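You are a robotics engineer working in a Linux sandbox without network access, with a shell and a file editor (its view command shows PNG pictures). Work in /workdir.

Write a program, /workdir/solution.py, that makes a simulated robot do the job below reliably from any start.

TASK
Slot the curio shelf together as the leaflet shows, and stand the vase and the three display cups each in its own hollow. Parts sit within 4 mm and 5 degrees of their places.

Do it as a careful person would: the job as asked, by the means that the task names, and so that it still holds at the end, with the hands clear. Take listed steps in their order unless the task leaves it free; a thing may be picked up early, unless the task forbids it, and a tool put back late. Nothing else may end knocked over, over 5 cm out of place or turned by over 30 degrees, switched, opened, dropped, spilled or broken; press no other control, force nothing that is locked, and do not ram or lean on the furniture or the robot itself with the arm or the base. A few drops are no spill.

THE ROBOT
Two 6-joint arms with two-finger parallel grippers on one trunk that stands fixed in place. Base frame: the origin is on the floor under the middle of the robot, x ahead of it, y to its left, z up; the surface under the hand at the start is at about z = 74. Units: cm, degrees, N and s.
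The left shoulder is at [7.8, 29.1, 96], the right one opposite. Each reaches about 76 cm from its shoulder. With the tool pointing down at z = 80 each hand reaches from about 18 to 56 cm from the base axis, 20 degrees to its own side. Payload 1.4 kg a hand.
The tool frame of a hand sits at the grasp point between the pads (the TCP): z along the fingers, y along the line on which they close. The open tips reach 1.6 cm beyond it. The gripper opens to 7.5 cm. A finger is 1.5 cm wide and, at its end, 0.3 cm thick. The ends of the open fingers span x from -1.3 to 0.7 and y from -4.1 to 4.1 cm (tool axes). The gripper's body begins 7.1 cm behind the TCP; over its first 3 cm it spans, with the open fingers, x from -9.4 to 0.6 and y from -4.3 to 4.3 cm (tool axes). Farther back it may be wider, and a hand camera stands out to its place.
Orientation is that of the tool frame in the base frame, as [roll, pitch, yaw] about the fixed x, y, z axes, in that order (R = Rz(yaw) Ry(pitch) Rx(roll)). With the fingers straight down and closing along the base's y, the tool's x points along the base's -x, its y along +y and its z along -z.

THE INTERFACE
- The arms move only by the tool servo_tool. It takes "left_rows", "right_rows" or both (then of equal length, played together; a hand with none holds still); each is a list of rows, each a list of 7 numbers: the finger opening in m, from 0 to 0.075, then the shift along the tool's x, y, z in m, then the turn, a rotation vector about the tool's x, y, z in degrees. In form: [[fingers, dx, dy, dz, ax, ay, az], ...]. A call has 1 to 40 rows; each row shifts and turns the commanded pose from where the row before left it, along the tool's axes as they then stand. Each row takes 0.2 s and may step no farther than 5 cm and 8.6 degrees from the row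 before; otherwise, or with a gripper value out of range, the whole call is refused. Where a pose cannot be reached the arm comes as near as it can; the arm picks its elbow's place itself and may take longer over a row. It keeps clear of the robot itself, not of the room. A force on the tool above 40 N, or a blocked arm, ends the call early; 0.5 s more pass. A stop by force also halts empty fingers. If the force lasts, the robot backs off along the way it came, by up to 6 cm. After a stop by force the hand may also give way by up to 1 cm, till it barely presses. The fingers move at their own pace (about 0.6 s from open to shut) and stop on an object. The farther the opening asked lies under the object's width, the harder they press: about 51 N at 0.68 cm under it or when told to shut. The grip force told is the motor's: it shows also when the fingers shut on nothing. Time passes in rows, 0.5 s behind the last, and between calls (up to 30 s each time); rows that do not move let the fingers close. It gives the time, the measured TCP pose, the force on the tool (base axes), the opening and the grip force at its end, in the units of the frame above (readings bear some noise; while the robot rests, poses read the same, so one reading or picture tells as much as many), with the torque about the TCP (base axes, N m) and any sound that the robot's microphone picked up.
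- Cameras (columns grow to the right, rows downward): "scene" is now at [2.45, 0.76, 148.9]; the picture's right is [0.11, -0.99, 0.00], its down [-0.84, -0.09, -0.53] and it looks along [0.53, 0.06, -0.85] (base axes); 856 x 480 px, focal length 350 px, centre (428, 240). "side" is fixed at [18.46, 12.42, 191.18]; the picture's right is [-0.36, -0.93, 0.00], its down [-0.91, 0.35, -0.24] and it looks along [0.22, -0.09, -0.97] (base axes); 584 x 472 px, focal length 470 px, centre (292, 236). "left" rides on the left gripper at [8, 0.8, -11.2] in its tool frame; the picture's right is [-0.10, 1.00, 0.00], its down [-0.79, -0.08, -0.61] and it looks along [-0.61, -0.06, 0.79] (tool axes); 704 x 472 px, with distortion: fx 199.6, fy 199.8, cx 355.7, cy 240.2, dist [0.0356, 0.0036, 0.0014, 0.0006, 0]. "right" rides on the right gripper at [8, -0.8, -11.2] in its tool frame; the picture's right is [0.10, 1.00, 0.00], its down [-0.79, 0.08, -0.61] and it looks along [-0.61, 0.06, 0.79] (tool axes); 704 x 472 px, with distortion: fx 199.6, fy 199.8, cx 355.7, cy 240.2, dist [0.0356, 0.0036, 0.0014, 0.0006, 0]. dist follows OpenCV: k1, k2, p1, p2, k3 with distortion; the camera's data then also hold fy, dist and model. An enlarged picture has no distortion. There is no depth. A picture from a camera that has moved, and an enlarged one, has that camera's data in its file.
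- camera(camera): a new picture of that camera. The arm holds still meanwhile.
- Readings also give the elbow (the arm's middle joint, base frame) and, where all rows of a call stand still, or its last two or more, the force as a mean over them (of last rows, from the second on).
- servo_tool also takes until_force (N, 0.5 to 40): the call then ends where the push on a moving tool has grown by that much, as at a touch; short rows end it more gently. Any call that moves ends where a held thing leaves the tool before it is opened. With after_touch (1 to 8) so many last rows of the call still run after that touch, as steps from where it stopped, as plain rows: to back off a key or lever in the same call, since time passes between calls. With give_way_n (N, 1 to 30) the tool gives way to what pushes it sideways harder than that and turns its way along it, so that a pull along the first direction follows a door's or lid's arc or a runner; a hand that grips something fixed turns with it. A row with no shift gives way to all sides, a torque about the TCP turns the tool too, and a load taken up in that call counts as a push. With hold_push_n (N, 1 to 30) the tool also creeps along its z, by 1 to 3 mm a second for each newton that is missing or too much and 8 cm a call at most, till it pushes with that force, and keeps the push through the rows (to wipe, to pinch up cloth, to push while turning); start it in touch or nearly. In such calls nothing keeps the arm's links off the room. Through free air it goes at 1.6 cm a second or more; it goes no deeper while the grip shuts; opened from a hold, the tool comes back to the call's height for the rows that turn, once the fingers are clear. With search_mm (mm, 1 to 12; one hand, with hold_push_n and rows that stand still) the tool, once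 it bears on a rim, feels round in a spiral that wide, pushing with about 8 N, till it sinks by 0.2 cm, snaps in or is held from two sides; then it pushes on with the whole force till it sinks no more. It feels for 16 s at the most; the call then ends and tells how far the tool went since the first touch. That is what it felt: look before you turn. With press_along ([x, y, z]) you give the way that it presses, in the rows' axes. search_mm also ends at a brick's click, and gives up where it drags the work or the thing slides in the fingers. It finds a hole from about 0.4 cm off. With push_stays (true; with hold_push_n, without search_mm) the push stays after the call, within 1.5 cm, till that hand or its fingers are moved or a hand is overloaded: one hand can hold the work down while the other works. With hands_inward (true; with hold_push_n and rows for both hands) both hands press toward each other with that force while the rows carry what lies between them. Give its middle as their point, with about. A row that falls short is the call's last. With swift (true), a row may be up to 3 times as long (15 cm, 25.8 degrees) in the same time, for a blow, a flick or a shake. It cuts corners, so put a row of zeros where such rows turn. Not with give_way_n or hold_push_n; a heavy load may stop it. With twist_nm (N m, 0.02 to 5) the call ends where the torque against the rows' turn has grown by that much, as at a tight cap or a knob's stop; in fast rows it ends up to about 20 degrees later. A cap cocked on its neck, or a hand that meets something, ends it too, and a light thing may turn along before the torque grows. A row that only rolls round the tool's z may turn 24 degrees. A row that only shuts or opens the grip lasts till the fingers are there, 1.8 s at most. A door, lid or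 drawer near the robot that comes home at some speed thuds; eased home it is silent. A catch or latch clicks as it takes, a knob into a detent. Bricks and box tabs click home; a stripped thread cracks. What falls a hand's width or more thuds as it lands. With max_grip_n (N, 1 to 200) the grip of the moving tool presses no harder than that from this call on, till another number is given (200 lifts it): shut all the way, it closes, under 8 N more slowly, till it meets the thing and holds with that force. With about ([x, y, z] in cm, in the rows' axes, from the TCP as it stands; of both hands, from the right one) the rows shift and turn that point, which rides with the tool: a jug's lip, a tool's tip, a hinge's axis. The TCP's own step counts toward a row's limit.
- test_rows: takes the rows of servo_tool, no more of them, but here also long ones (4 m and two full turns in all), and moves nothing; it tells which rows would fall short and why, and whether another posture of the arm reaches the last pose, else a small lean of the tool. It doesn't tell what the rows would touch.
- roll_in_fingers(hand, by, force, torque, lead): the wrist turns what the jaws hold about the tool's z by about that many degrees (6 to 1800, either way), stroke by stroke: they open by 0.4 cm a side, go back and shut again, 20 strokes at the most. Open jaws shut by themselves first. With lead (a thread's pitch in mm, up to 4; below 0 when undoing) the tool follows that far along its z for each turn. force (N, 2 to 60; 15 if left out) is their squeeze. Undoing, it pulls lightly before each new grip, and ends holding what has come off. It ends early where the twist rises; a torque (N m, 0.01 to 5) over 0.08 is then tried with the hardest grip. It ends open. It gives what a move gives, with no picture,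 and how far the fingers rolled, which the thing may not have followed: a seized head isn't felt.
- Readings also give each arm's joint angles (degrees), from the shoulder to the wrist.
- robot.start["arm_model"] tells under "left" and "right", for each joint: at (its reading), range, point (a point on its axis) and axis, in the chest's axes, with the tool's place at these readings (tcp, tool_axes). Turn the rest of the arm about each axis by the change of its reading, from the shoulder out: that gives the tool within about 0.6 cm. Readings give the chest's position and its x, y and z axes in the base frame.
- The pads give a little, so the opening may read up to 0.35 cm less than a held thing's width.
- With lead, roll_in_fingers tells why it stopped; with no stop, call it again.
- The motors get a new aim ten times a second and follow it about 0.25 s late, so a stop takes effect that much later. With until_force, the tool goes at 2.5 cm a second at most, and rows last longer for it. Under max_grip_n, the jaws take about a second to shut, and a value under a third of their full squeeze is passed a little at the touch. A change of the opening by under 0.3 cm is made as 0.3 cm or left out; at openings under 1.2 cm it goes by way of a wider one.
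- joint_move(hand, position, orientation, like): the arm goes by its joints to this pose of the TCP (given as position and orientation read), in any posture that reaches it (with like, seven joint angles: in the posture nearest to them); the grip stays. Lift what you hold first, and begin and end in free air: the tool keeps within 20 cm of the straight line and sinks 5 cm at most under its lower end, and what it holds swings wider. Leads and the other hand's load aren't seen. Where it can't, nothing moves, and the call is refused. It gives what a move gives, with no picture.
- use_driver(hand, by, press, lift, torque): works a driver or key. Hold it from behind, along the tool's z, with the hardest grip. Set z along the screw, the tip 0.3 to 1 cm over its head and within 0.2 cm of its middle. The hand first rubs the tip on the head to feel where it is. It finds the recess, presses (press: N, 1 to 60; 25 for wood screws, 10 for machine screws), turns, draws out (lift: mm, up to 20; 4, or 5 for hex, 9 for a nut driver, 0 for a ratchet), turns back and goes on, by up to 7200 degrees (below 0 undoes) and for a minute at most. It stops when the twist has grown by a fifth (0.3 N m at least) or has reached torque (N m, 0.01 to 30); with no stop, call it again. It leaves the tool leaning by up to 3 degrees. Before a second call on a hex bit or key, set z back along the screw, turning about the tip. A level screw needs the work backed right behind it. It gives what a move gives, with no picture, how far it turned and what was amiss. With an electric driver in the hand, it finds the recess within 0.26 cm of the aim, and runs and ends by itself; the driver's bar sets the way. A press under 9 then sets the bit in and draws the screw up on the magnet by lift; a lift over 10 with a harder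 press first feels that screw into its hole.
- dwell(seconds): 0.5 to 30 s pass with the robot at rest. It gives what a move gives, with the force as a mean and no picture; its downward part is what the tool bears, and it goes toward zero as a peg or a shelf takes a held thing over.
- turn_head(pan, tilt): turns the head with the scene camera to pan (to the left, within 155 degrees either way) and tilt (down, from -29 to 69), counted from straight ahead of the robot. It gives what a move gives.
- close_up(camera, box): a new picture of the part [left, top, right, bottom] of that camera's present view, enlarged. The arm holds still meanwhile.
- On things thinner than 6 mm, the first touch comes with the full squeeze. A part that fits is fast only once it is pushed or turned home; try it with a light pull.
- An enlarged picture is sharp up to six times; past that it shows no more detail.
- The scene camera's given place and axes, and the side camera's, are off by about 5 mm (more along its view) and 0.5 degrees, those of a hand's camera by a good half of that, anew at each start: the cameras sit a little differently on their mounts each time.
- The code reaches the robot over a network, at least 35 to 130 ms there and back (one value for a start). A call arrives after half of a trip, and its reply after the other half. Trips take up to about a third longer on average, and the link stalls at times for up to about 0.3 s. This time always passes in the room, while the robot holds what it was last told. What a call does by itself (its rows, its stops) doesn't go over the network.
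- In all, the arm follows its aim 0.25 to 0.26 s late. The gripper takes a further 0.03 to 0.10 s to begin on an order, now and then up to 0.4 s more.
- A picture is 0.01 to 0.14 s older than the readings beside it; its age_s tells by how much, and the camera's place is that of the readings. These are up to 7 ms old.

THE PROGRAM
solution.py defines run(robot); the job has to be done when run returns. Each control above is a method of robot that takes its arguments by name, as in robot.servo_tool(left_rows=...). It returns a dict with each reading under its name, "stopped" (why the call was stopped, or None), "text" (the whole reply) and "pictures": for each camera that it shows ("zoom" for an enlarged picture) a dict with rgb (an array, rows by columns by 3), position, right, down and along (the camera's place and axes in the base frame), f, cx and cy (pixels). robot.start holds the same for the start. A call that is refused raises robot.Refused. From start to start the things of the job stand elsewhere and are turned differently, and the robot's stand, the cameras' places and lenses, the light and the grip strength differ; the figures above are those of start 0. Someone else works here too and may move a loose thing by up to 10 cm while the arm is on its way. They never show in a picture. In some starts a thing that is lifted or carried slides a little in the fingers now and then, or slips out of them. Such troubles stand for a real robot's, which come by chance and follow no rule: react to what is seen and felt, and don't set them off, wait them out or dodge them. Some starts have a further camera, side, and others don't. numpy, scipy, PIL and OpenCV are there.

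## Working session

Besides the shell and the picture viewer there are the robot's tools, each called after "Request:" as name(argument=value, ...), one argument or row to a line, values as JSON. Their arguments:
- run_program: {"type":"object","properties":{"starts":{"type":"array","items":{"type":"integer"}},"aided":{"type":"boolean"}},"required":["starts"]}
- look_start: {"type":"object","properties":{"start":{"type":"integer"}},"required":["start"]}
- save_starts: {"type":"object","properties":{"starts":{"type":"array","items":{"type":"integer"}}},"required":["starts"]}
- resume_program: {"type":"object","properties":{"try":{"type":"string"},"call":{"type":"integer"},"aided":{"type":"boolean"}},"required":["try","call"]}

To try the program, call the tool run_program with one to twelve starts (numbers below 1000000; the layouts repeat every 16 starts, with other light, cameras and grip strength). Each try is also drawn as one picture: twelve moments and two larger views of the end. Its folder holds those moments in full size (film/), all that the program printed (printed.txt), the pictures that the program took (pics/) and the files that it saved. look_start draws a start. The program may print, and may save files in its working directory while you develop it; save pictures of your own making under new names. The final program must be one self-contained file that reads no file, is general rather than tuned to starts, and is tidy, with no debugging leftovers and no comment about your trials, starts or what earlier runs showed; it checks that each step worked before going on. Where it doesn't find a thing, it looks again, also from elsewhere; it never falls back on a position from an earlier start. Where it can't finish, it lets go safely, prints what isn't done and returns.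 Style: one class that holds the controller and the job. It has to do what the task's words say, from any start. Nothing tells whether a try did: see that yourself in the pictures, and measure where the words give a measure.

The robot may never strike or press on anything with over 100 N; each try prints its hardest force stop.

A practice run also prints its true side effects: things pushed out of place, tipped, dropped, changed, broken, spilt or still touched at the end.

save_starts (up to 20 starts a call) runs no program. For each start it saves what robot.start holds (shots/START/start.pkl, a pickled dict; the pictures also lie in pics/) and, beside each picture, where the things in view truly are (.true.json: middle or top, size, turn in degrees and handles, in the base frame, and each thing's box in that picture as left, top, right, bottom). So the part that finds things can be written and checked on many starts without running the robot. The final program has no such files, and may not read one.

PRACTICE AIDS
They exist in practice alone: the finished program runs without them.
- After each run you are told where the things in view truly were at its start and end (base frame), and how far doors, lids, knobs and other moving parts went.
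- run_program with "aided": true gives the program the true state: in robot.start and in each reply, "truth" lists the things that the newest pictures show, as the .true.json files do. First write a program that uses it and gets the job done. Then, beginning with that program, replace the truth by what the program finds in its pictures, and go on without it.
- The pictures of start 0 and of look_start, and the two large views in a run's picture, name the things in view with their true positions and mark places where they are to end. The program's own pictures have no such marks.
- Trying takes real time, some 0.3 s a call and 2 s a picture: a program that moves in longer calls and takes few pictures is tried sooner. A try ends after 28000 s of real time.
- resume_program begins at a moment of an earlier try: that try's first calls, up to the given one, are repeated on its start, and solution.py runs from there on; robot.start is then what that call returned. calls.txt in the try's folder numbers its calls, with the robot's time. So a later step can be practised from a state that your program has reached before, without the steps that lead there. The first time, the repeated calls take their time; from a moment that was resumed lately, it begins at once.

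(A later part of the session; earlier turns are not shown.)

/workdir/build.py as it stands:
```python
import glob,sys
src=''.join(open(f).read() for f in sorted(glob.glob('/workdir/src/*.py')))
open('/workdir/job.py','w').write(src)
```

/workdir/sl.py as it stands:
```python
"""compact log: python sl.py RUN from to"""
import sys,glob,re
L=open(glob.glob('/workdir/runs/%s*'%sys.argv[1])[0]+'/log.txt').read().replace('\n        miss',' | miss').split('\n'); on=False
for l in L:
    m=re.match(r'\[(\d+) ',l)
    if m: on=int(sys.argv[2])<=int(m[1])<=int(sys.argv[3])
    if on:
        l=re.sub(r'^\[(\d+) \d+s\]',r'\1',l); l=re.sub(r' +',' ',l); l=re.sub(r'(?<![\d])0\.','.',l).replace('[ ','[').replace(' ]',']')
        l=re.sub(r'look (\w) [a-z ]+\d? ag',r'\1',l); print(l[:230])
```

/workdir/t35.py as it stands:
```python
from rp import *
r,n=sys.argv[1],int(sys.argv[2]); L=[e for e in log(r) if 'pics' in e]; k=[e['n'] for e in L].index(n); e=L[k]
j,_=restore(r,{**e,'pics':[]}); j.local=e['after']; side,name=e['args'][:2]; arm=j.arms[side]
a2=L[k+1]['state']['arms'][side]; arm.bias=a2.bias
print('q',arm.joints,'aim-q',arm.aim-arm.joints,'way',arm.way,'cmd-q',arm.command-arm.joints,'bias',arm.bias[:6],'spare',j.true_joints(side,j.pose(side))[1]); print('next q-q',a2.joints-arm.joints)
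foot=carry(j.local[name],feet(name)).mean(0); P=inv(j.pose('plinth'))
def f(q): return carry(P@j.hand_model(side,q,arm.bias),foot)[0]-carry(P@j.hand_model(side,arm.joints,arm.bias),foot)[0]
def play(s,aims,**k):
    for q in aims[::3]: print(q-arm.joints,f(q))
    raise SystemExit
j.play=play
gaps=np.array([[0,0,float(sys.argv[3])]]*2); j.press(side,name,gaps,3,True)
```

View /workdir/runs/027_start200/film.png

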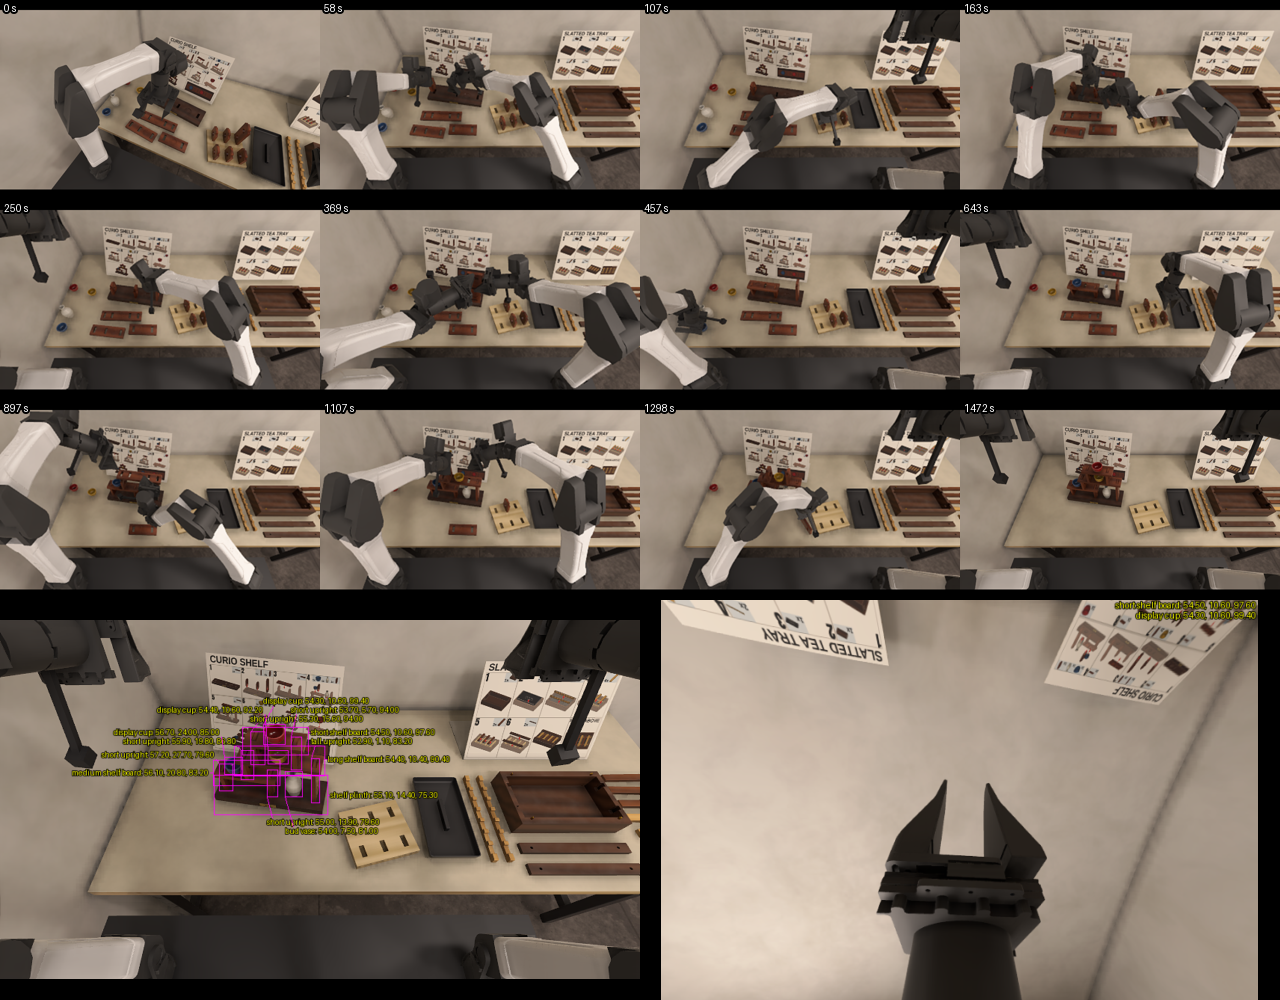

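```bash
cd /workdir && python ins.py 024 025 026 | cut -c1-330
```

```text
64 19 l short upright OK h1.98,1.98@-.10,.01 e-.10,.11,-.02|h1.05,1.04@-.00,.02|p3i|h-.02,-.01@.10,-.00|h.03,.02@.07,.02
64 61 l short upright OK h2.04,2.03@-.05,-.09 e-.08,.01,.04|h.97,.97@.06,.05|p3i|h.01,.03@.12,.05|h.02,.00@.06,-.02
64 101 r tall upright OK h1.89,1.89@-.14,-.16 e-.02,-.04,-.01|h1.57,1.58@-.09,.00|h1.15,1.14@-.08,.02|p3i|h.02,.03@-.03,-.08|h-.00,.00@-.01,-.01
64 159 r medium board OK h2.05,2.14@-.14,.02 e-.13,.03,.00|h1.27,1.49@-.11,.07|p3R|h.03,.05@-.02,-.06|h.01,.05@-.02,-.02
64 273 l short upright OK h1.89,1.91@-.25,.06 e-.08,.06,.00|h1.12,1.13@-.07,-.00|p3i|h-.00,.04@-.08,-.05|h-.00,-.00@-.00,-.03
64 333 r long board OK h2.09,2.27@-.04,-.06 e-.02,.06,-.01|h1.16,1.36@-.10,-.06|p3R|h.05,.01@-.06,-.05|h.00,-.01@-.02,-.04
64 425 l short upright OK h2.05,2.03@-.08,-.08 e-.12,.06,.03|h1.17,1.13@.04,-.07|p3R|h.02,.00@.03,-.03|h.00,.00@-.01,-.02
64 466 r short upright OK h2.17,2.11@-.08,.03 e-.12,-.14,.02|h1.14,1.09@-.08,-.02|p3i|h.06,.02@-.09,-.02|h.01,.01@-.08,-.03
64 523 r short board OK h1.93,1.90@-.09,.02 e-.11,.07,.01|h1.09,1.11@-.08,-.03|p3i|h.02,.01@.02,-.02|h-.00,-.01@.00,-.02
67 17 l short upright OK h2.03,2.04@-.01,-.07 e.06,-.06,.03|h1.06,1.06@.03,-.03|p3i|h.02,.02@.09,-.02|h.00,.01@-.01,-.00
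67 55 r short upright OK h2.00,2.03@-.11,-.01 e.01,-.04,.01|h1.04,1.07@-.04,.02|p3i|h.06,.09@.00,-.03|h.04,.03@-.01,-.00
67 97 r tall upright OK h2.03,2.03@-.03,-.03 e.01,.13,-.07|h1.09,1.05@.02,.00|p3i|h.04,-.00@.02,-.03|h-.01,-.00@.01,-.01
67 141 l medium board OK h2.05,1.98@-.20,-.01 e.02,-.05,.03|h1.05,.96@-.03,-.03|p3i|h.05,.04@-.00,.04|h.03,.03@.04,.04
67 256 r short upright FAIL h2.41,2.57@-1.32,-.83 e-.02,-.28,-.08|h1.73,1.52@.19,-.07
67 292 l short upright OK h2.02,2.03@-.16,-.09 e.00,-.14,-.05|h1.18,1.17@-.10,-.11|p3R|h.03,.03@.03,-.02|h.01,.01@.02,.01
67 350 l long board OK h1.88,1.87@-.11,.08 e-.01,-.14,.08|h1.39,1.19@-.10,.01|p3R|h.11,.02@-.08,-.06|h.03,-.03@-.02,-.01
67 425 l short upright OK h2.64,2.62@-.03,-.03 e-.07,-.02,.01|h.91,.89@-.01,.04|p3i|h.04,.03@.04,.04|h.02,.02@.04,.04
67 469 r short upright OK h2.00,2.03@-.03,.08 e-.08,.03,-.00|h.79,.82@-.09,-.00|p3i|h.24,.29@-.10,.07|h.03,.02@.01,.02
67 527 r short board OK h2.00,2.02@-.12,.04 e-.05,.04,.01|h1.00,1.03@-.06,.01|p3i|h.02,.01@.00,-.05|h-.01,-.02@.01,-.04
71 17 r short upright OK h2.03,2.04@-.11,.01 e-.15,.04,.03|h1.30,1.29@-.03,.16|p3R|h.07,.06@.03,.07|h.02,.01@.02,.07
71 65 r short upright OK h1.95,1.95@-.18,-.06 e-.14,-.05,.05|h1.01,1.02@-.13,.06|p3i|h.11,.10@-.05,.06|h.03,.03@-.02,.03
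71 105 r tall upright OK h1.98,1.97@-.02,-.08 e.00,-.11,.07|h.82,.82@-.07,-.07|p3i|h.07,.09@.00,-.06|h.00,-.00@.03,-.04
71 143 l medium board OK h2.04,2.07@-.12,-.06 e-.09,.07,.08|h.88,.85@-.05,-.04|p3i|h.11,.06@.04,.06|h.04,.04@.03,.05
71 261 r short upright OK h2.03,2.03@-.04,.05 e-.18,.02,.05|h.89,.89@-.04,.08|p3i|h.00,-.01@.01,.06|h-.01,-.00@-.00,.04
71 315 l long board OK h2.08,2.08@-.01,.04 e-.05,-.09,-.02|h1.11,1.02@-.08,.03|p3i|h-.01,.00@-.12,.03|h-.03,-.00@-.06,-.00
71 400 r short upright OK h2.15,2.17@-.10,-.08 e-.02,-.08,.02|h.91,.91@-.11,-.04|p3i|h.15,.18@-.15,.05|h-.02,-.02@-.09,.03
71 440 r short upright OK h1.82,1.81@-.13,.07 e.03,-.06,.01|h.98,.97@-.15,.00|p3i|h.04,.06@-.14,-.00|h-.02,-.01@-.07,-.00
71 494 r short board OK h2.06,2.07@-.14,-.09 e.11,.03,-.04|h1.17,1.19@-.14,-.12|p3R|h.04,.02@-.04,-.03|h-.02,-.01@-.00,-.04
74 19 l short upright OK h2.11,2.12@-.06,.05 e-.03,.17,.01|h.87,.88@-.04,.03|p3i|h.07,.09@.02,-.02|h.03,.03@.03,.04
74 57 r short upright OK h2.21,2.20@-.06,.07 e-.08,-.07,.01|h.84,.84@-.06,.07|p3i|h.06,.05@-.02,.12|h.03,.03@-.02,.06
74 101 r tall upright OK h2.02,2.03@-.05,.03 e.07,-.05,-.08|h1.15,1.20@-.13,.00|p3R|h.09,.14@-.05,-.06|h.02,.02@.01,-.04
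74 145 l medium board OK h1.95,1.98@-.15,-.07 e.06,.09,.08|h1.05,1.02@-.02,-.05|p3i|h.05,.04@-.04,.01|h.02,.03@-.00,.01
74 270 r short upright OK h2.12,2.10@-.07,-.01 e-.00,.04,.02|h.98,.95@-.03,.05|p3i|h.02,-.04@.05,.06|h-.00,-.00@.01,.06
74 322 l long board OK h1.97,2.00@-.17,-.03 e-.02,.05,-.11|h1.46,1.23@-.18,-.10|p3R|h.02,-.04@-.12,-.03|h.01,-.01@.00,-.03
74 402 r short upright OK h2.34,2.29@-.14,.01 e-.05,.11,.01|h1.34,1.26@-.10,.04|p3R|h.20,.10@.03,.14|h-.00,.00@.01,.05
74 448 r short upright OK h1.77,1.72@-.00,.05 e.05,-.09,-.06|h1.03,1.01@-.04,.01|p3i|h.05,.05@-.05,.02|h-.00,.00@-.02,-.06
74 502 r short board OK h2.11,2.13@-.13,.08 e-.00,.06,-.08|h1.18,1.31@-.13,.03|p3R|h.02,.03@-.01,-.04|h.00,-.02@.00,-.03
80 23 l short upright OK h2.04,2.05@-.11,-.07 e-.12,-.14,.04|h1.12,1.10@.07,.00|p3i|h-.00,-.02@.16,.05|h.01,-.01@.06,.06
80 65 l short upright OK h2.06,2.07@-.01,-.04 e-.07,.08,-.03|h.83,.84@.04,-.03|p3i|h.03,.05@.13,-.07|h.01,.01@.01,.03
80 107 r tall upright OK h2.06,2.05@-.10,.01 e-.14,.11,.05|h1.14,1.14@-.07,.09|p3i|h.03,.04@-.01,.03|h-.00,.00@.00,.02
80 170 r medium board OK h1.85,1.93@-.05,-.06 e-.07,-.07,.01|h1.19,1.31@-.12,-.09|p3R|h.03,.08@-.08,-.09|h.02,.01@-.03,-.06
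80 278 l short upright OK h2.07,2.05@-.01,-.00 e-.02,-.21,.06|h1.13,1.10@-.04,-.04|p3i|h-.08,.08@-.20,-.03|h.01,.00@.01,.00
80 338 r long board OK h2.06,1.99@-.10,-.10 e.02,.03,-.07|h1.21,1.32@-.11,.02|p3R|h.23,.31@-.01,.04|p6i|h.09,.07@-.01,-.01|h.00,-.00@.02,-.04
80 436 l short upright OK h1.88,1.88@-.17,-.06 e.01,-.08,.06|h1.22,1.19@-.13,-.11|p3R|h.06,.06@-.04,-.07|h.01,.01@-.03,-.03
80 477 r short upright OK h2.27,2.27@-.20,-.05 e-.17,-.09,.06|h1.28,1.31@-.14,.08|h1.15,1.15@.01,.15|p3i|h.15,.21@-.10,.10|h.01,.01@-.02,.00
80 540 r short board OK h1.95,1.90@-.04,.02 e-.12,.01,.02|h1.12,1.13@-.03,-.06|p3i|h.03,.02@-.01,-.07|h.01,-.04@-.02,-.05
81 25 l short upright OK h1.85,1.89@-.10,.01 e-.02,.17,-.03|h1.07,1.09@-.02,.09|p3i|h-.05,.02@-.04,.02|h.02,.03@.04,.02
81 63 r short upright OK h1.70,1.72@-.20,.07 e-.09,.03,.01|h1.28,1.29@-.11,.17|p3R|h.09,.06@.10,-.01|h.02,.03@.04,.03
81 113 r tall upright OK h2.19,2.20@-.16,-.09 e-.09,-.09,.09|h1.19,1.19@-.07,.11|p3R|h.07,.08@-.02,.08|h.01,.01@.01,.03
81 170 r medium board OK h1.91,1.94@-.21,-.04 e.00,.10,-.06|h1.33,1.56@-.19,.02|p3R|h.01,.06@-.07,-.03|h.03,.02@.00,-.01
81 299 l short upright OK h1.93,1.91@-.15,.01 e-.04,.03,.04|h1.12,1.09@-.10,-.05|p3i|h-.00,-.03@-.02,-.09|h-.01,-.01@-.02,-.07
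81 357 r long board OK h1.94,1.93@-.11,.12 e-.09,.03,-.07|h1.26,1.44@-.17,.14|p3R|h.04,-.02@-.04,-.03|h.03,-.02@.00,-.04
81 454 l short upright OK h1.79,1.80@-.18,-.03 e-.04,.02,-.01|h1.06,1.07@-.10,.01|p3i|h.09,.12@-.08,-.04|h-.01,-.01@-.04,-.02
81 517 l short upright OK h2.16,2.15@-.19,-.01 e-.01,-.07,-.05|h1.22,1.18@-.16,-.01|p3R|h.00,-.03@-.01,-.05|h-.03,-.03@-.01,-.03
81 572 r short board OK h2.06,2.07@-.07,-.09 e-.06,-.01,-.04|h1.10,1.19@-.02,-.11|p3R|h.05,.03@-.03,-.02|h.01,-.02@-.01,-.03
82 19 l short upright OK h1.71,1.74@-.16,.10 e.06,-.07,.03|h1.18,1.20@-.11,.06|p3R|h.01,.03@.03,.00|h.03,.03@.03,.01
82 61 r short upright OK h1.97,1.94@.04,-.04 e-.05,-.02,.05|h1.15,1.14@-.00,.09|p3i|h.05,.05@-.03,.10|h.01,.00@-.03,.06
82 105 r tall upright OK h1.81,1.81@-.11,.12 e.06,.02,.11|h1.19,1.19@-.03,-.01|p3R|h.11,.12@-.05,.00|h.01,.01@.02,-.01
82 147 l medium board OK h2.29,2.19@-.05,-.05 e.01,-.02,.05|h1.19,.98@-.01,-.08|p3R|h.12,.06@.03,.06|h.02,.02@.03,.06
82 266 l short upright OK h2.13,2.12@-.09,.10 e.03,.00,.05|h1.02,.99@.00,.06|p3i|h.01,.00@.03,.03|h-.01,-.01@.00,.04
82 323 l long board OK h2.05,2.03@-.09,.02 e.01,-.05,-.06|h1.11,1.01@-.04,-.05|p3i|h-.01,-.01@-.10,.00|h-.02,-.01@-.07,-.01
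82 406 r short upright OK h2.77,2.88@-.29,-.28 e.01,-.03,.11|h1.49,1.50@-.03,-.07|h1.19,1.18@.02,.06|p3R|h.08,.13@-.12,.07|h-.00,.01@-.06,.01
82 450 r short upright OK h2.08,2.08@-.09,.06 e.01,-.04,-.02|h1.14,1.12@-.07,.02|p3i|h.10,.10@-.09,.00|h-.01,-.01@-.06,.01
82 510 l short board OK h2.17,2.21@-.18,.03 e.12,.04,-.00|h1.17,1.14@-.16,.06|p3R|h-.02,-.01@.00,-.03|h-.03,-.01@-.01,-.03
83 17 l short upright OK h1.99,2.02@-.17,-.06 e.08,.04,.01|h1.12,1.13@-.01,-.01|p3i|h.05,.05@.12,.03|h.04,.05@.02,.00
83 57 r short upright OK h2.14,2.13@-.14,.07 e-.08,-.14,.03|h.97,.92@-.03,.10|p3i|h.08,.03@.00,.07|h.03,.03@.00,.02
83 97 r tall upright OK h1.84,1.84@-.05,-.00 e-.01,.02,.04|h1.05,1.05@-.02,.01|p3i|h.08,.07@-.00,-.01|h-.01,-.00@.01,-.01
83 143 l medium board OK h2.14,2.20@-.04,.07 e.02,.06,.08|h.88,.89@-.02,.04|p3i|h.06,.04@.02,.07|h.03,.02@.03,.06
83 250 r short upright OK h2.06,2.05@-.09,.02 e-.05,-.05,.08|h.99,.97@-.02,.09|p3i|h.04,-.02@.09,.06|h-.01,-.01@.03,.04
83 365 l long board OK h2.26,2.20@-.02,-.02 e.12,-.04,-.06|h1.24,1.06@-.05,-.01|p3R|h-.05,-.01@-.05,-.08|h-.04,-.01@-.03,-.04
83 436 l short upright OK h2.36,2.34@-.02,.08 e.03,.03,.03|h.91,.88@.00,.07|p3i|h.03,.01@.07,.00|h.01,.00@.05,-.00
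83 480 r short upright OK h2.22,2.18@-.07,-.02 e-.01,-.11,-.01|h.78,.75@-.08,-.04|p3i|h.05,.04@-.13,.01|h.02,.01@-.04,.03
83 534 l short board OK h2.02,1.98@-.10,.05 e.02,-.02,-.10|h1.16,1.05@-.06,.07|p3R|h-.02,-.04@.01,-.01|h-.03,-.04@-.01,-.02
84 19 l short upright OK h2.12,2.13@-.15,-.01 e-.09,-.03,.03|h1.12,1.14@-.02,-.03|p3i|h.04,.06@.02,-.08|h.01,-.01@-.01,-.05
84 57 l short upright OK h1.98,1.98@-.11,-.09 e-.08,.03,-.02|h.97,.97@-.01,-.05|p3i|h.00,.01@.08,-.04|h.02,.01@.04,-.03
84 117 l tall upright OK h1.84,1.83@-.12,-.05 e-.05,.01,.03|h1.11,1.12@.02,-.00|p3i|h.05,.03@.01,-.00|h.02,.01@.02,.00
84 177 r medium board OK h2.18,2.13@-.09,.03 e.00,-.06,.07|h1.44,1.21@-.09,.07|p3R|h.06,.07@-.06,-.02|h.02,.03@-.03,-.04
84 293 l short upright OK h1.89,1.87@-.15,-.02 e-.06,-.09,-.02|h1.10,1.10@-.08,-.05|p3i|h.02,.02@-.05,-.08|h.00,-.00@-.02,-.04
84 352 r long board OK h1.91,1.93@-.09,-.07 e.06,.05,.02|h1.31,1.22@-.10,-.02|p3R|h.04,.08@-.14,-.01|h-.00,-.01@-.05,-.02
84 429 l short upright OK h1.88,1.87@-.17,.01 e.04,.14,-.05|h1.03,1.03@-.08,-.05|p3i|h.05,.04@.02,-.05|h.01,.01@.01,-.03
84 489 l short upright OK h2.02,2.04@-.06,-.06 e.10,.12,.00|h.91,.91@-.04,-.01|p3i|h.05,.05@-.02,-.03|h-.00,.00@-.03,-.01
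84 544 l short board OK h2.03,2.03@-.19,-.07 e.13,.18,-.07|h1.10,1.13@-.11,.02|p3i|h-.08,-.07@.05,.08|h-.01,-.00@.00,.01
85 17 l short upright OK h1.84,1.86@-.09,-.03 e.03,-.02,.05|h.95,.95@-.00,-.02|p3i|h.02,.04@.05,.03|h.02,.02@.03,.02
85 55 r short upright OK h2.09,2.05@-.19,-.01 e-.12,-.04,.07|h.93,.89@-.10,.10|p3i|h.12,.06@-.03,.12|h.02,.02@-.04,.05
85 101 r tall upright OK h2.02,2.02@-.20,.05 e-.00,.19,-.08|h.97,.95@-.04,-.00|p3i|h.02,.00@.03,.01|h.00,-.00@.02,.03
85 163 r medium board OK h2.09,2.14@-.05,-.03 e-.02,.04,.02|h1.17,1.29@-.09,-.00|p3R|h.09,.09@-.10,-.08|h.03,.02@.05,-.03
85 273 l short upright OK h2.14,2.15@-.15,-.07 e.05,-.12,-.04|h1.11,1.10@-.04,-.09|p3i|h-.03,.01@-.10,-.10|h.00,.01@-.02,-.06
85 328 r long board OK h1.92,1.99@-.10,.00 e-.01,.02,.05|h1.17,1.34@-.07,.08|p3R|h.13,.01@-.05,-.03|h.04,-.02@-.02,-.03
85 415 r short upright OK h3.53,3.74@-.90,.12 e-.15,.03,.18|h1.29,1.33@-.09,-.07|h1.14,1.14@-.04,.08|p3i|h.01,.05@-.10,.09|h-.01,-.00@-.03,.06
85 512 l short board OK h2.18,2.11@-.16,-.03 e-.10,-.02,.05|h1.31,1.11@-.06,.01|p3R|h.02,.05@.03,-.03|h-.03,-.00@.04,-.03
86 17 l short upright OK h2.23,2.22@.00,.04 e-.11,-.11,.02|h.94,.91@-.03,.05|p3i|h.10,.08@-.01,.08|h.05,.05@.01,.06
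86 55 r short upright OK h2.16,2.11@-.00,-.02 e-.20,-.07,.03|h1.27,1.23@.00,.05|p3R|h.02,.00@-.02,.10|h.00,-.00@-.03,.06
86 93 r tall upright OK h2.14,2.17@-.04,-.09 e-.14,-.04,.06|h1.21,1.25@-.03,-.08|p3R|h.06,.11@.00,-.07|h.00,.01@.02,-.04
86 131 l medium board OK h2.05,2.08@-.05,.02 e-.09,.03,-.02|h1.02,1.03@.04,.01|p3i|h-.00,.01@.02,.03|h-.01,-.00@-.02,.01
86 243 l short upright OK h2.38,2.37@-.00,-.01 e-.05,.13,-.01|h.89,.86@.02,.00|p3i|h.00,-.01@.02,.02|h.00,-.00@-.00,.02
86 302 r long board OK h2.11,2.12@-.10,.09 e.10,.08,.02|h1.25,1.41@-.17,.06|p3R|h.10,.02@-.12,-.07|h.04,-.03@-.02,-.06
86 381 r short upright OK h1.97,1.98@-.19,-.01 e-.07,.05,-.05|h1.26,1.23@-.12,.03|p3R|h.08,.09@-.14,.06|h-.00,.00@-.01,.01
86 419 r short upright OK h2.72,2.70@-.08,.05 e.00,.03,.01|h1.08,1.02@-.10,-.02|p3i|h.13,.03@.05,.05|h-.00,-.00@-.01,.02
86 479 l short board OK h1.78,1.85@-.13,.12 e.03,.00,-.08|h1.17,1.18@-.07,.12|p3R|h-.01,.01@.02,-.02|h-.03,-.00@-.01,-.02
88 21 l short upright OK h1.86,1.81@-.09,-.09 e.03,-.03,.03|h.89,.81@-.03,-.05|p3i|h.12,.04@.08,-.02|h.04,.03@.02,.02
88 63 l short upright OK h2.26,2.24@-.03,-.05 e-.06,-.04,.05|h.90,.89@.03,-.02|p3i|h.09,.10@.02,.03|h.01,.01@-.02,.02
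88 105 r tall upright OK h2.11,2.09@-.05,-.09 e-.02,-.04,-.00|h.89,.86@-.04,.01|p3i|h.17,.16@-.05,-.03|h.01,.00@-.01,.03
88 160 r medium board OK h2.09,2.03@-.08,.04 e.01,-.05,-.03|h1.19,1.26@-.08,.05|p3R|h-.01,.04@-.00,-.01|h.03,.06@-.03,-.02
88 276 l short upright OK h2.08,2.08@-.01,.00 e-.01,.02,-.00|h.89,.87@-.07,.00|p3i|h.03,-.03@.02,.01|h-.02,-.02@-.05,-.01
88 335 r long board OK h1.84,1.90@-.05,.01 e.03,.03,.07|h1.13,1.31@-.08,.03|p3R|h.02,.05@-.08,.00|h.00,.01@-.00,-.00
88 423 l short upright OK h1.89,1.89@-.17,.01 e-.00,-.08,.01|h1.07,1.04@-.05,.04|p3i|h.05,.04@-.00,-.01|h.01,.01@-.04,-.01
88 481 l short upright OK h2.10,2.10@-.09,-.11 e.10,.02,-.01|h.95,.95@-.08,-.02|p3i|h.06,.08@-.05,-.08|h.00,.00@-.00,-.04
88 542 r short board OK h2.00,2.02@-.09,-.08 e-.07,.09,.02|h1.17,1.27@-.03,-.11|p3R|h.04,.03@.02,.00|h.02,.00@.02,.01
01 34 r short upright OK h2.16,2.19@-.13,.08 e-.07,-.04,-.03|h1.07,1.13@-.05,.07|p3i|h-.01,.06@.01,.06|h.01,.01@-.00,.06
01 119 r short upright OK h2.05,2.06@-.12,-.04 e-.06,-.03,.06|h.87,.87@-.04,.04|p3i|h.06,.02@.08,.12|h.03,.03@.00,-.00
96 36 l short upright OK h1.84,1.86@-.11,-.03 e-.10,.09,.05|h.89,.91@.01,-.01|p3i|h.01,.04@.07,.01|h-.01,-.02@.07,.01
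96 93 l short upright OK h2.02,2.01@-.11,.02 e-.01,.04,.01|h.83,.79@.03,.01|p3i|h-.00,-.02@.15,.03|h.02,.03@.01,-.02
97 34 l short upright OK h1.89,1.90@-.20,-.00 e-.03,.02,-.01|h1.14,1.14@-.03,.01|p3i|h.02,.02@.11,.02|h.03,.02@.05,-.00
97 93 r short upright OK h1.89,1.91@-.14,-.01 e-.00,.00,-.00|h1.14,1.14@-.05,.06|p3i|h.03,.01@.08,.06|h.01,.00@.04,.04
99 80 l short upright OK h2.28,2.25@-.02,-.06 e-.01,-.07,.06|h1.14,1.11@.09,.03|p3i|h-.01,-.01@.12,.02|h.03,.03@-.00,.01
99 177 r short upright OK h1.90,1.91@-.12,.01 e-.11,-.09,.10|h1.06,1.06@-.08,.05|p3i|h.06,.05@-.03,.02|h.01,.01@.01,.01
99 324 r tall upright OK h2.03,2.03@-.06,.09 e.02,-.05,.03|h.92,.92@.01,.09|p3i|h.06,.05@.04,.07|h.02,.00@.00,.03
01 17 l short upright OK h2.10,2.08@-.07,-.07 e-.03,.05,-.01|h.89,.87@.03,-.01|p3i|h.05,.02@.09,.03|h.02,.03@.04,-.01
01 78 r short upright OK h2.00,2.03@-.07,.04 e-.07,.04,.02|h.96,.99@-.01,.01|p3i|h.03,.03@.03,.06|h.03,.03@-.00,.04
01 116 r tall upright OK h2.17,2.17@-.10,.10 e-.06,.01,-.03|h1.11,1.10@-.03,.03|p3i|h.01,.01@.00,.02|h-.00,-.01@.03,.03
01 184 r medium board OK h2.17,2.10@-.02,-.03 e-.03,.03,.03|h1.08,1.17@-.02,.00|p3R|h.13,.11@-.07,-.05|h.03,.01@.01,-.04
01 315 l short upright OK h2.00,1.97@-.10,.08 e.03,-.09,-.01|h1.08,1.04@-.05,.00|p3i|h.00,-.04@-.04,-.01|h-.01,-.01@-.05,-.01
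01 386 r long board OK h2.04,2.02@-.03,.05 e.03,.03,.02|h1.20,1.20@-.06,.06|p3R|h.11,-.01@-.08,-.03|h.05,-.02@-.04,-.03
01 460 r short upright OK h2.55,2.53@-.07,.05 e-.06,.01,.02|h.94,.93@-.06,.03|p3i|h-.00,-.02@.01,.03|h-.00,-.00@-.01,.04
01 502 r short upright OK h2.40,2.45@.18,.15 e.01,-.04,.03|h1.36,1.38@-.33,-.26|h1.54,1.57@-.18,.02|h.81,.87@-.24,-.00|p3i|h.02,.09@-.19,-.09|h-.02,-.03@-.02,-.01
01 597 r short board OK h1.99,1.96@-.12,.04 e-.04,.08,-.03|h1.06,1.07@-.04,-.01|p3i|h.00,-.00@.04,-.04|h.02,-.01@.04,-.01
02 17 l short upright OK h2.16,2.16@-.16,-.09 e-.08,-.04,.06|h1.22,1.20@-.07,-.05|p3R|h.08,.09@-.05,.03|h.05,.05@-.00,.06
02 59 r short upright OK h2.00,2.02@-.22,-.06 e-.25,-.07,.01|h1.14,1.15@-.06,.21|p3i|h-.01,.01@-.03,.16|h-.01,.00@-.04,.07
02 101 r tall upright OK h2.23,2.23@-.02,-.07 e.03,.07,.03|h1.16,1.16@-.02,-.07|p3R|h.05,.08@-.05,-.01|h.01,.01@.01,.01
02 143 l medium board OK h2.00,2.00@-.12,-.05 e-.01,-.03,.03|h1.00,.97@-.01,-.05|p3i|h.02,.04@-.00,.05|h.02,.03@.01,.04
02 321 l short upright OK h2.05,2.05@-.14,.03 e-.03,-.02,-.03|h1.08,1.05@-.01,.03|p3i|h.01,-.00@.00,.02|h.00,-.00@-.01,.02
02 380 l long board OK h2.00,1.93@-.15,-.00 e-.04,.01,-.03|h1.40,1.19@-.18,-.06|p3R|h.02,.02@-.11,-.04|h-.01,-.02@-.04,-.06
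02 478 r short upright FAIL h3.81,3.78@-2.17,-1.54 e-.14,-.00,.08|h1.58,1.54@-1.70,-1.45|h1.46,1.45@-1.77,-1.53|h1.54,1.43@-1.15,-1.21|h1.44,1.42@-1.66,-1.30|h1.49,1.42@-1.12,-1.03
02 525 l short upright FAIL h1.76,1.78@.53,.58 e-.08,-.08,-.04|h1.42,1.41@.58,.51
02 545 l short upright FAIL h2.86,2.79@.03,.39 e-.01,.00,.03|h1.46,1.39@-.18,.40
02 560 l short upright OK h2.92,2.88@.19,.24 e-.02,.00,-.01|h.89,.84@-.02,.08|p3i|h.07,.01@.03,.02|h.01,.01@.00,.04
02 600 r short upright FAIL h2.02,1.97@-.09,-.11 e-.01,-.05,-.00|h.96,1.00@-.13,-.07|p3i|h1.41,1.39@.05,.41
02 620 r short upright OK h2.34,2.32@-.03,.03 e-.03,.06,-.06|h.57,.55@-.10,.02|p3i|h.02,.02@-.11,-.04|h-.02,-.01@-.08,-.03
02 747 l short board OK h2.30,2.23@-.13,-.09 e.07,.11,-.02|h1.29,1.17@-.18,.01|p3R|h.07,.03@-.06,-.00|h.01,-.02@.00,-.02
03 19 r short upright OK h1.85,1.88@-.11,-.00 e-.13,-.24,.06|h1.31,1.31@-.04,.11|p3R|h.08,.07@.01,.04|h.02,.01@-.01,.05
03 57 r short upright OK h2.04,2.04@-.07,-.03 e-.11,-.02,.04|h.99,.99@-.12,-.02|p3i|h.09,.09@-.08,.02|h.03,.03@-.04,.04
03 101 r tall upright OK h2.11,2.14@-.26,.07 e-.01,.24,.03|h1.56,1.58@-.20,-.07|h1.11,1.11@-.06,-.06|p3i|h.09,.10@-.07,-.06|h.00,-.00@.00,-.02
03 160 l medium board OK h1.93,1.93@-.18,-.07 e-.08,-.05,.05|h1.07,1.03@-.03,-.04|p3i|h.12,.06@.05,.07|h.03,.02@.03,.06
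03 289 r short upright OK h2.00,1.98@-.06,-.03 e-.10,-.18,.01|h1.01,1.00@-.06,.03|p3i|h.02,-.00@.01,.03|h-.00,.00@-.00,.02
03 362 l long board OK h1.94,1.93@-.14,.01 e-.04,-.04,-.06|h1.40,1.21@-.16,-.04|p3R|h.01,.02@-.05,-.03|h-.01,-.02@-.05,-.02
03 443 r short upright FAIL h1.91,1.93@-.14,-.01 e-.09,-.11,-.01|h1.06,1.06@-.10,-.03|p3i|h1.49,1.42@.42,-.22
03 463 r short upright OK h1.90,1.90@-.16,.08 e-.07,-.14,-.02|h1.12,1.12@-.11,.05|p3i|h.07,.08@-.06,-.06|h-.01,-.01@-.05,-.05
03 526 r short upright OK h2.05,2.04@-.03,.10 e-.13,.10,.05|h.95,.94@-.09,.01|p3i|h.07,.14@-.18,-.02|h-.02,-.03@-.03,.00
03 603 r short board FAIL h2.03,2.03@-.12,-.05 e-.03,.09,-.08|h1.17,1.18@-.10,-.10|p3R|h.76,.61@.03,.02|p6i|h.84,.50@.09,.02|p10i|h.94,.60@.06,.07
03 651 l short board OK h1.94,1.94@-.03,.05 e.02,-.01,-.06|h1.05,1.03@.02,.04|p3i|h-.02,-.01@.01,-.01|h-.01,-.02@.01,.00
05 34 l short upright OK h1.94,1.94@-.13,-.09 e.01,-.09,.04|h.93,.92@-.03,.00|p3i|h-.01,-.01@.04,.02|h-.01,-.00@.03,-.01
05 76 r short upright OK h1.97,1.98@-.10,.05 e-.06,-.06,.07|h.90,.92@-.10,.11|p3i|h.01,.02@-.01,.07|h.00,.01@-.01,.02
05 193 l medium board OK h1.93,2.01@-.11,-.11 e.04,.06,-.01|h1.27,1.20@-.07,-.16|p3R|h.01,.06@.02,.03|h-.01,.01@-.00,-.01
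05 356 l short upright OK h2.10,2.09@-.14,-.05 e.06,.01,.00|h.97,.94@-.04,-.04|p3i|h.07,.01@.03,.00|h-.00,.00@-.02,-.03
07 17 l short upright OK h2.01,2.02@-.21,.06 e-.05,.04,.01|h.99,.98@-.01,.03|p3i|h.04,.02@.04,-.08|h.01,-.00@.04,-.03
07 80 l short upright OK h1.81,1.85@-.22,-.02 e.03,.03,.03|h1.11,1.12@-.03,-.07|p3i|h.03,.01@.10,-.02|h.02,.02@.01,.02
07 139 r tall upright OK h1.80,1.80@-.15,-.13 e-.04,-.05,-.00|h1.20,1.19@-.01,.03|p3R|h.04,.05@.02,.03|h.00,.01@.01,.02
07 225 l medium board OK h2.06,2.10@-.09,.04 e-.06,.04,.09|h.96,.96@.00,.05|p3i|h.14,.17@.07,.06|h.02,.03@.02,.04
07 349 l short upright OK h1.81,1.82@-.13,.09 e.07,-.09,.02|h1.08,1.07@-.09,-.00|p3i|h-.06,.05@-.24,-.02|h-.01,-.02@.00,-.05
07 405 r long board OK h2.07,2.13@-.05,-.05 e-.05,.05,.00|h1.00,1.19@-.10,-.00|p3R|h.01,.01@-.06,-.01|h-.00,-.02@-.03,-.00
07 506 r short upright OK h1.84,1.87@-.21,-.02 e-.09,.01,.06|h1.18,1.18@-.06,.08|p3R|h.06,.03@.03,.04|h.02,.02@.02,-.01
07 567 r short upright OK h4.49,4.40@-.55,.03 e-.01,-.13,-.07|h1.45,1.45@-.23,-.02|h1.20,1.20@-.16,.02|p3R|h.02,.06@-.02,.02|h.01,.00@-.02,.04
07 623 r short board OK h2.00,1.98@-.07,-.09 e.00,-.09,-.00|h.95,.87@.03,-.05|p3i|h-.00,.01@.05,-.06|h-.01,-.01@.04,-.06
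96 36 l short upright OK h1.92,1.91@-.10,.01 e-.00,-.05,.01|h1.01,1.01@-.00,.01|p3i|h.08,.08@.08,.01|h.04,.03@.05,.02
96 74 l short upright OK h1.96,1.96@-.04,-.05 e-.07,.05,.06|h.99,1.00@-.00,.02|p3i|h.05,.05@.10,.03|h.01,-.01@.05,-.02
96 135 r tall upright OK h1.92,1.93@-.16,.01 e-.11,-.02,.03|h1.04,1.02@-.04,.06|p3i|h.03,.02@.04,.05|h.00,.01@.01,.02
96 189 r medium board OK h2.08,2.13@-.03,-.08 e-.04,-.01,.01|h1.22,1.40@-.10,-.03|p3R|h.04,.05@-.03,-.04|h.01,.02@-.01,-.03
96 348 l short upright OK h1.92,1.92@-.05,.11 e-.04,.02,-.07|h1.08,1.07@-.01,.02|p3i|h-.01,-.03@.05,-.04|h-.01,-.01@.03,-.04
96 421 r long board OK h2.03,2.00@-.06,.00 e.00,.06,.02|h1.22,1.35@-.09,.02|p3R|h.10,.07@-.05,.00|h.01,.00@-.02,-.01
96 548 l short upright OK h2.03,2.04@-.08,.02 e-.04,.07,.04|h1.01,.99@-.02,-.01|p3i|h.02,.01@-.04,-.00|h.01,.01@-.03,.01
96 593 r short upright FAIL h2.02,1.99@-.09,.06 e-.06,-.02,-.00|h1.02,1.02@-.18,.03|p3i|h1.50,1.40@.04,.51
96 613 r short upright FAIL h1.83,1.83@.04,-.03 e-.10,.06,.01|h.93,.92@.00,-.00|p3i|h1.47,1.40@.05,.56
96 633 r short upright FAIL h1.82,1.84@-.16,.03 e-.14,.08,.10|h.86,.83@-.10,.01|p3i|h1.49,1.40@.09,.39
96 653 r short upright FAIL h1.79,1.79@-.24,-.14 e-.09,.07,-.03|h1.27,1.25@-.22,-.12|p3R|h1.52,1.42@.31,.49
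96 673 r short upright FAIL h1.91,1.90@.11,-.01 e-.09,.02,-.01|h1.26,1.24@.06,.01|p3R|h1.47,1.42@.07,.67
96 711 l short upright OK h2.02,2.02@.19,.02 e-.04,.02,.04|h1.17,1.15@.10,.03|p3R|h.00,.01@-.04,-.04|h.02,.02@.00,-.04
96 770 r short board OK h1.91,1.94@-.14,.02 e-.11,.07,-.07|h1.16,1.27@-.09,-.03|p3R|h.04,.01@.02,-.01|h.01,-.02@.01,-.03
97 19 l short upright OK h1.95,1.95@-.12,.10 e.01,.10,.05|h1.14,1.12@.04,-.06|p3i|h-.01,.00@.08,-.04|h.03,.02@.08,-.00
97 59 r short upright OK h1.72,1.70@-.07,-.06 e-.06,.02,.01|h1.21,1.18@-.06,-.01|p3R|h.08,.02@.07,.07|h.01,.00@-.03,.08
97 154 r medium board OK h1.87,1.89@-.18,-.06 e-.09,.10,-.01|h1.25,1.44@-.16,-.01|p3R|h.04,.05@-.06,-.05|h.02,.02@-.01,-.02
97 301 l short upright OK h2.06,2.06@-.06,.06 e-.05,.09,-.03|h1.00,.96@.01,-.00|p3i|h.02,.01@-.01,.02|h-.01,-.01@-.01,.01
98 19 l short upright OK h1.88,1.87@-.17,-.01 e.04,.07,.07|h1.16,1.12@.03,-.05|p3R|h.04,.09@.05,.00|h.04,.04@.03,-.00
98 76 r short upright OK h2.09,2.09@-.07,.08 e-.08,-.09,.09|h.88,.89@-.06,.09|p3i|h.08,.09@.01,.06|h.01,.02@-.02,.02
98 161 l medium board OK h1.75,1.79@-.20,.02 e.02,.08,.09|h1.19,1.18@-.05,.04|p3R|h.04,.04@-.02,.06|h.02,.02@-.00,.06
98 302 l short upright OK h2.06,2.06@-.15,-.10 e.08,.07,-.03|h1.14,1.12@-.03,-.08|p3i|h.01,.00@.02,-.01|h-.01,-.01@.00,.02
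{'upright': 'direct 1, worked in 101, failed 11, looks/try 6.3', 'tall': 'direct 0, worked in 18, failed 0, looks/try 7.0', 'board': 'direct 0, worked in 54, failed 1, looks/try 6.6', 'cup': 'direct 54, worked in 0, failed 0, looks/try 4.5', 'vase': 'direct 19, worked in 0, failed 0, looks/try 4.5'}
```

```bash
cd /workdir && python sl.py 026_start96 575 625
```

```text
576 l .80/.80 hand [.02 -.05 .01] .1° part [-.01 -.03 .01] .2° err [-.1 .11 .] yaw -.8 | miss .03 above [.01 .01] lean .0 at [-.03 .01]
576 placed real 1458s robot 1108s
582 SURVEY 1s missing [] built 10 off {}
582 TAKE right short upright 2 w 1.2 at [. .52 2.01] q [18. 33. 127. -41. 100. 5.]
584 r .83/.76 hand [-.02 .17 .04] .4° part [-.02 .03 .01] .2°
586 r .87/.77 hand [-.02 .19 .02] .3° part [. .01 -.02] .1°
588 r .80/.76 hand [-.02 .03 -.04] .0° part [. .01 -.01] .0°
590 r .78/.70 hand [-.01 .05 .] .0° part [-. . -.02] .1°
591 width 1.13 50.7
593 r .75/.76 hand [-. -.06 -.1] .2° part [-.11 -.01 .04] 2.6°
593 PLACE right short upright 2 on plinth
596 r .74/.82 hand [-.08 .1 -.36] .2° part [.01 . -.01] .4° err [-.01 -.02 -.03] yaw -.1 | miss .73 above [2.85 2.91] lean 1.5 at [-.63 -.36]
596 watch left
598 l .81/.80 hand [.06 .03 .19] .4° part [.04 . -.05] 1.8°
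602 r .76/.79 hand [-.03 -.06 -.08] .3° part [-.03 -. .03] .6° err [-.06 -.02 -.] yaw -.0 | miss .11 above [2.02 1.99] lean .6 at [-.09 .06]
606 r .78/.78 hand [. .08 .13] .1° part [.02 -. -.] 1.0° err [-.04 -.04 -.] yaw .2 | miss .18 above [1.02 1.02] lean .1 at [-.18 .03]
606 press 3 in
611 r .80/.79 hand [-.15 .14 -.01] .2° part [-.04 -. .03] .7° err [-.07 .03 .03] yaw -.1 | miss .52 above [1.5 1.4] lean 1.9 at [.04 .51]
613 NOT IN real 1557s robot 1189s
613 PLACE right short upright 2 on plinth
616 r .76/.82 hand [.12 -.16 -.03] .2° part [-. .01 .] .2° err [-.13 .05 -.03] yaw -.1 | miss .61 above [3.37 3.4] lean .7 at [-. -.61]
616 watch left
618 l .80/.80 hand [-.03 .09 .19] .3° part [.01 -. -.02] .5°
622 r .79/.78 hand [-.01 .04 -.04] .1° part [-.01 .01 .01] .3° err [-.1 .06 .01] yaw .2 | miss .05 above [1.83 1.83] lean .2 at [.04 -.03]
```

```bash
cd /workdir && cat rp.py | head -40; python t35.py 026_start96 606 1.02; python t35.py 026_start103 456 1.06 2>&1 | tail -14; python sl.py 026_start103 452 463 | cut -c1-200
```

```text
"""replay: python rp.py RUN [call numbers] -> overlays in v/a.png (before=red, after=green)"""
import sys,glob,pickle,cv2,numpy as np
exec(open('/workdir/build.py').read())
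from job import *; from lib0 import load,pic; from mont import mont; from types import SimpleNamespace as NS
np.set_printoptions(precision=2,suppress=True,linewidth=200)
def rundir(r): return glob.glob('/workdir/runs/%s*'%r)[0]
def log(r): return pickle.load(open(rundir(r)+'/log.pkl','rb'))
def restore(r,e):
    import copy
    j=CurioShelfJob(NS(start=load(0))); vars(j).update(copy.deepcopy(e['state']))
    calls=[int(l.split()[0]) for l in open(rundir(r)+'/calls.txt') if 'close_up' in l]; fs=sorted(glob.glob(rundir(r)+'/pics/*_zoom.png'),key=lambda f:int(f.split('/')[-1].split('_')[0]))
    return j,[make_view(c,pic(fs[calls.index(n)][:-4])) for n,c in e.get('pics',[])]
def overlay(j,view,z=1,g=.7,im=None,col=(0,255,0)):
    if im is None:
        im=np.ascontiguousarray((255*(view.rgb/255.)**g).astype(np.uint8)[:,:,::-1])
        if z!=1: im=cv2.resize(im,None,fx=z,fy=z,interpolation=cv2.INTER_CUBIC)
    for n,(P,D) in j.visible_edges(view,j.parts()).items():
        for u in j.spots(view,carry(j.pose(n),P)):
            u=(u+.5)*z-.5; cv2.circle(im,(int(u[0]*16),int(u[1]*16)),12,col,-1,cv2.LINE_AA,4)
    return im
if __name__=='__main__':
    r=sys.argv[1]; ims=[]
    for e in log(r):
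        if 'pics' in e and str(e['n']) in sys.argv[2:]:
            j,views=restore(r,e); j.local=e['after']
            for v in views:
                im=overlay(j,v); im=im if v.camera=='scene' else np.ascontiguousarray(im[::-1,::-1]); cv2.putText(im,str(e['n']),(5,20),0,.7,(0,255,255),2); ims.append(im)
    mont(ims,'/workdir/v/a.png',cols=2,g=1)
q [ 47.2  46.7  55.4  27.4 130.7  30.1] aim-q [-0.02  0.11 -0.17  0.2  -0.23 -0.  ] way [ 1. -1.  1. -1.  1. -1.] cmd-q [ 0.73 -1.65 -0.27 -0.38  1.24 -0.25] bias [ 0.11 -0.54  0.08  2.03  1.02  0.84] spare 3.4272432791379472
next q-q [ 0.2 -0.3  0.4 -1.4  0.5  0.2]
[-0.02  0.11 -0.17  0.2  -0.23 -0.  ] [-0.03 -0.04 -0.07]
[-0.12 -0.05  0.82 -0.71 -1.5  -1.3 ] [-0.11 -0.19 -0.5 ]
[-0.21 -0.29  1.74 -0.5  -1.44 -1.07] [ 0.28 -0.4  -0.92]
[-0.05  1.27 -0.03  0.8   0.79  1.24] [ 0.4  -0.12 -1.35]
[ 0.6   2.3  -0.98  1.63  2.07  2.65] [ 0.07 -0.38 -1.8 ]
[ 0.2   0.89  1.81  0.43 -0.43  0.39] [ 0.43 -0.87 -2.24]
[-0.8   0.2   3.33 -1.29 -3.34 -2.6 ] [ 0.75 -0.59 -2.5 ]
[-0.34  1.39  1.84 -0.49 -2.19 -1.45] [ 0.41 -0.6  -2.76]
[0.45 1.98 0.94 1.81 0.44 1.56] [ 0.56 -1.11 -2.97]
[0.15 1.96 1.23 2.06 0.27 1.52] [ 0.93 -1.09 -3.2 ]
[-0.03  1.83  1.82  1.34 -1.13  0.11] [ 0.85 -1.17 -3.46]
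q [ 33.9  33.   73.5  21.  105.6  17.5] aim-q [ 0.01  0.2  -0.1   0.18  0.04 -0.05] way [-1. -1.  1. -1. -1.  1.] cmd-q [-0.28 -1.9   1.09 -1.74 -0.19  0.76] bias [ 0.83 -1.    0.62  3.85 -0.2  -3.13] spare 7.09639773160545
next q-q [-0.1 -0.7  1.1 -2.   0.7 -0.3]
[ 0.01  0.2  -0.1   0.18  0.04 -0.05] [ 0.03 -0.04 -0.16]
[-0.12  0.27  0.43 -0.22 -1.25 -1.14] [-0.12 -0.19 -0.55]
[-0.28 -0.    1.34 -0.21 -1.26 -1.06] [ 0.17 -0.54 -0.93]
[-0.    1.02  0.54  0.21  1.03  1.02] [ 0.37 -0.33 -1.35]
[0.77 1.62 0.34 0.51 2.44 2.31] [-0.01 -0.52 -1.79]
[ 0.19  0.79  2.14  0.05 -0.05  0.16] [ 0.18 -1.13 -2.23]
[-0.91  0.87  2.39 -0.44 -2.93 -2.4 ] [ 0.55 -0.99 -2.48]
[-0.32  1.7   1.52  0.04 -1.64 -1.25] [ 0.23 -0.93 -2.73]
[0.52 1.56 1.81 1.08 1.07 1.23] [ 0.26 -1.5  -2.92]
[0.18 1.6  2.   1.33 0.95 1.15] [ 0.62 -1.62 -3.15]
[-0.01  1.77  2.07  1.24 -0.38 -0.02] [ 0.51 -1.7  -3.39]
452 r .83/.81 hand [-. .02 .02] .3° part [-. -. .01] .1° err [-.09 -.11 -.01] yaw .3 | miss .14 above [1.91 1.93] lean .5 at [-.14 -.01]
456 r .84/.79 hand [.04 -.04 .04] .1° part [-. -. .01] .1° err [-.06 -.17 -.06] yaw .3 | miss .11 above [1.06 1.06] lean .1 at [-.1 -.03]
456 press 3 in
461 r .82/.80 hand [-.01 -.05 -.07] .1° part [-. . .] .2° err [-.06 -.18 .03] yaw -.1 | miss .48 above [1.49 1.42] lean 1.3 at [.42 -.22]
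463 NOT IN real 1209s robot 903s
463 PLACE right short upright 3 on plinth
```

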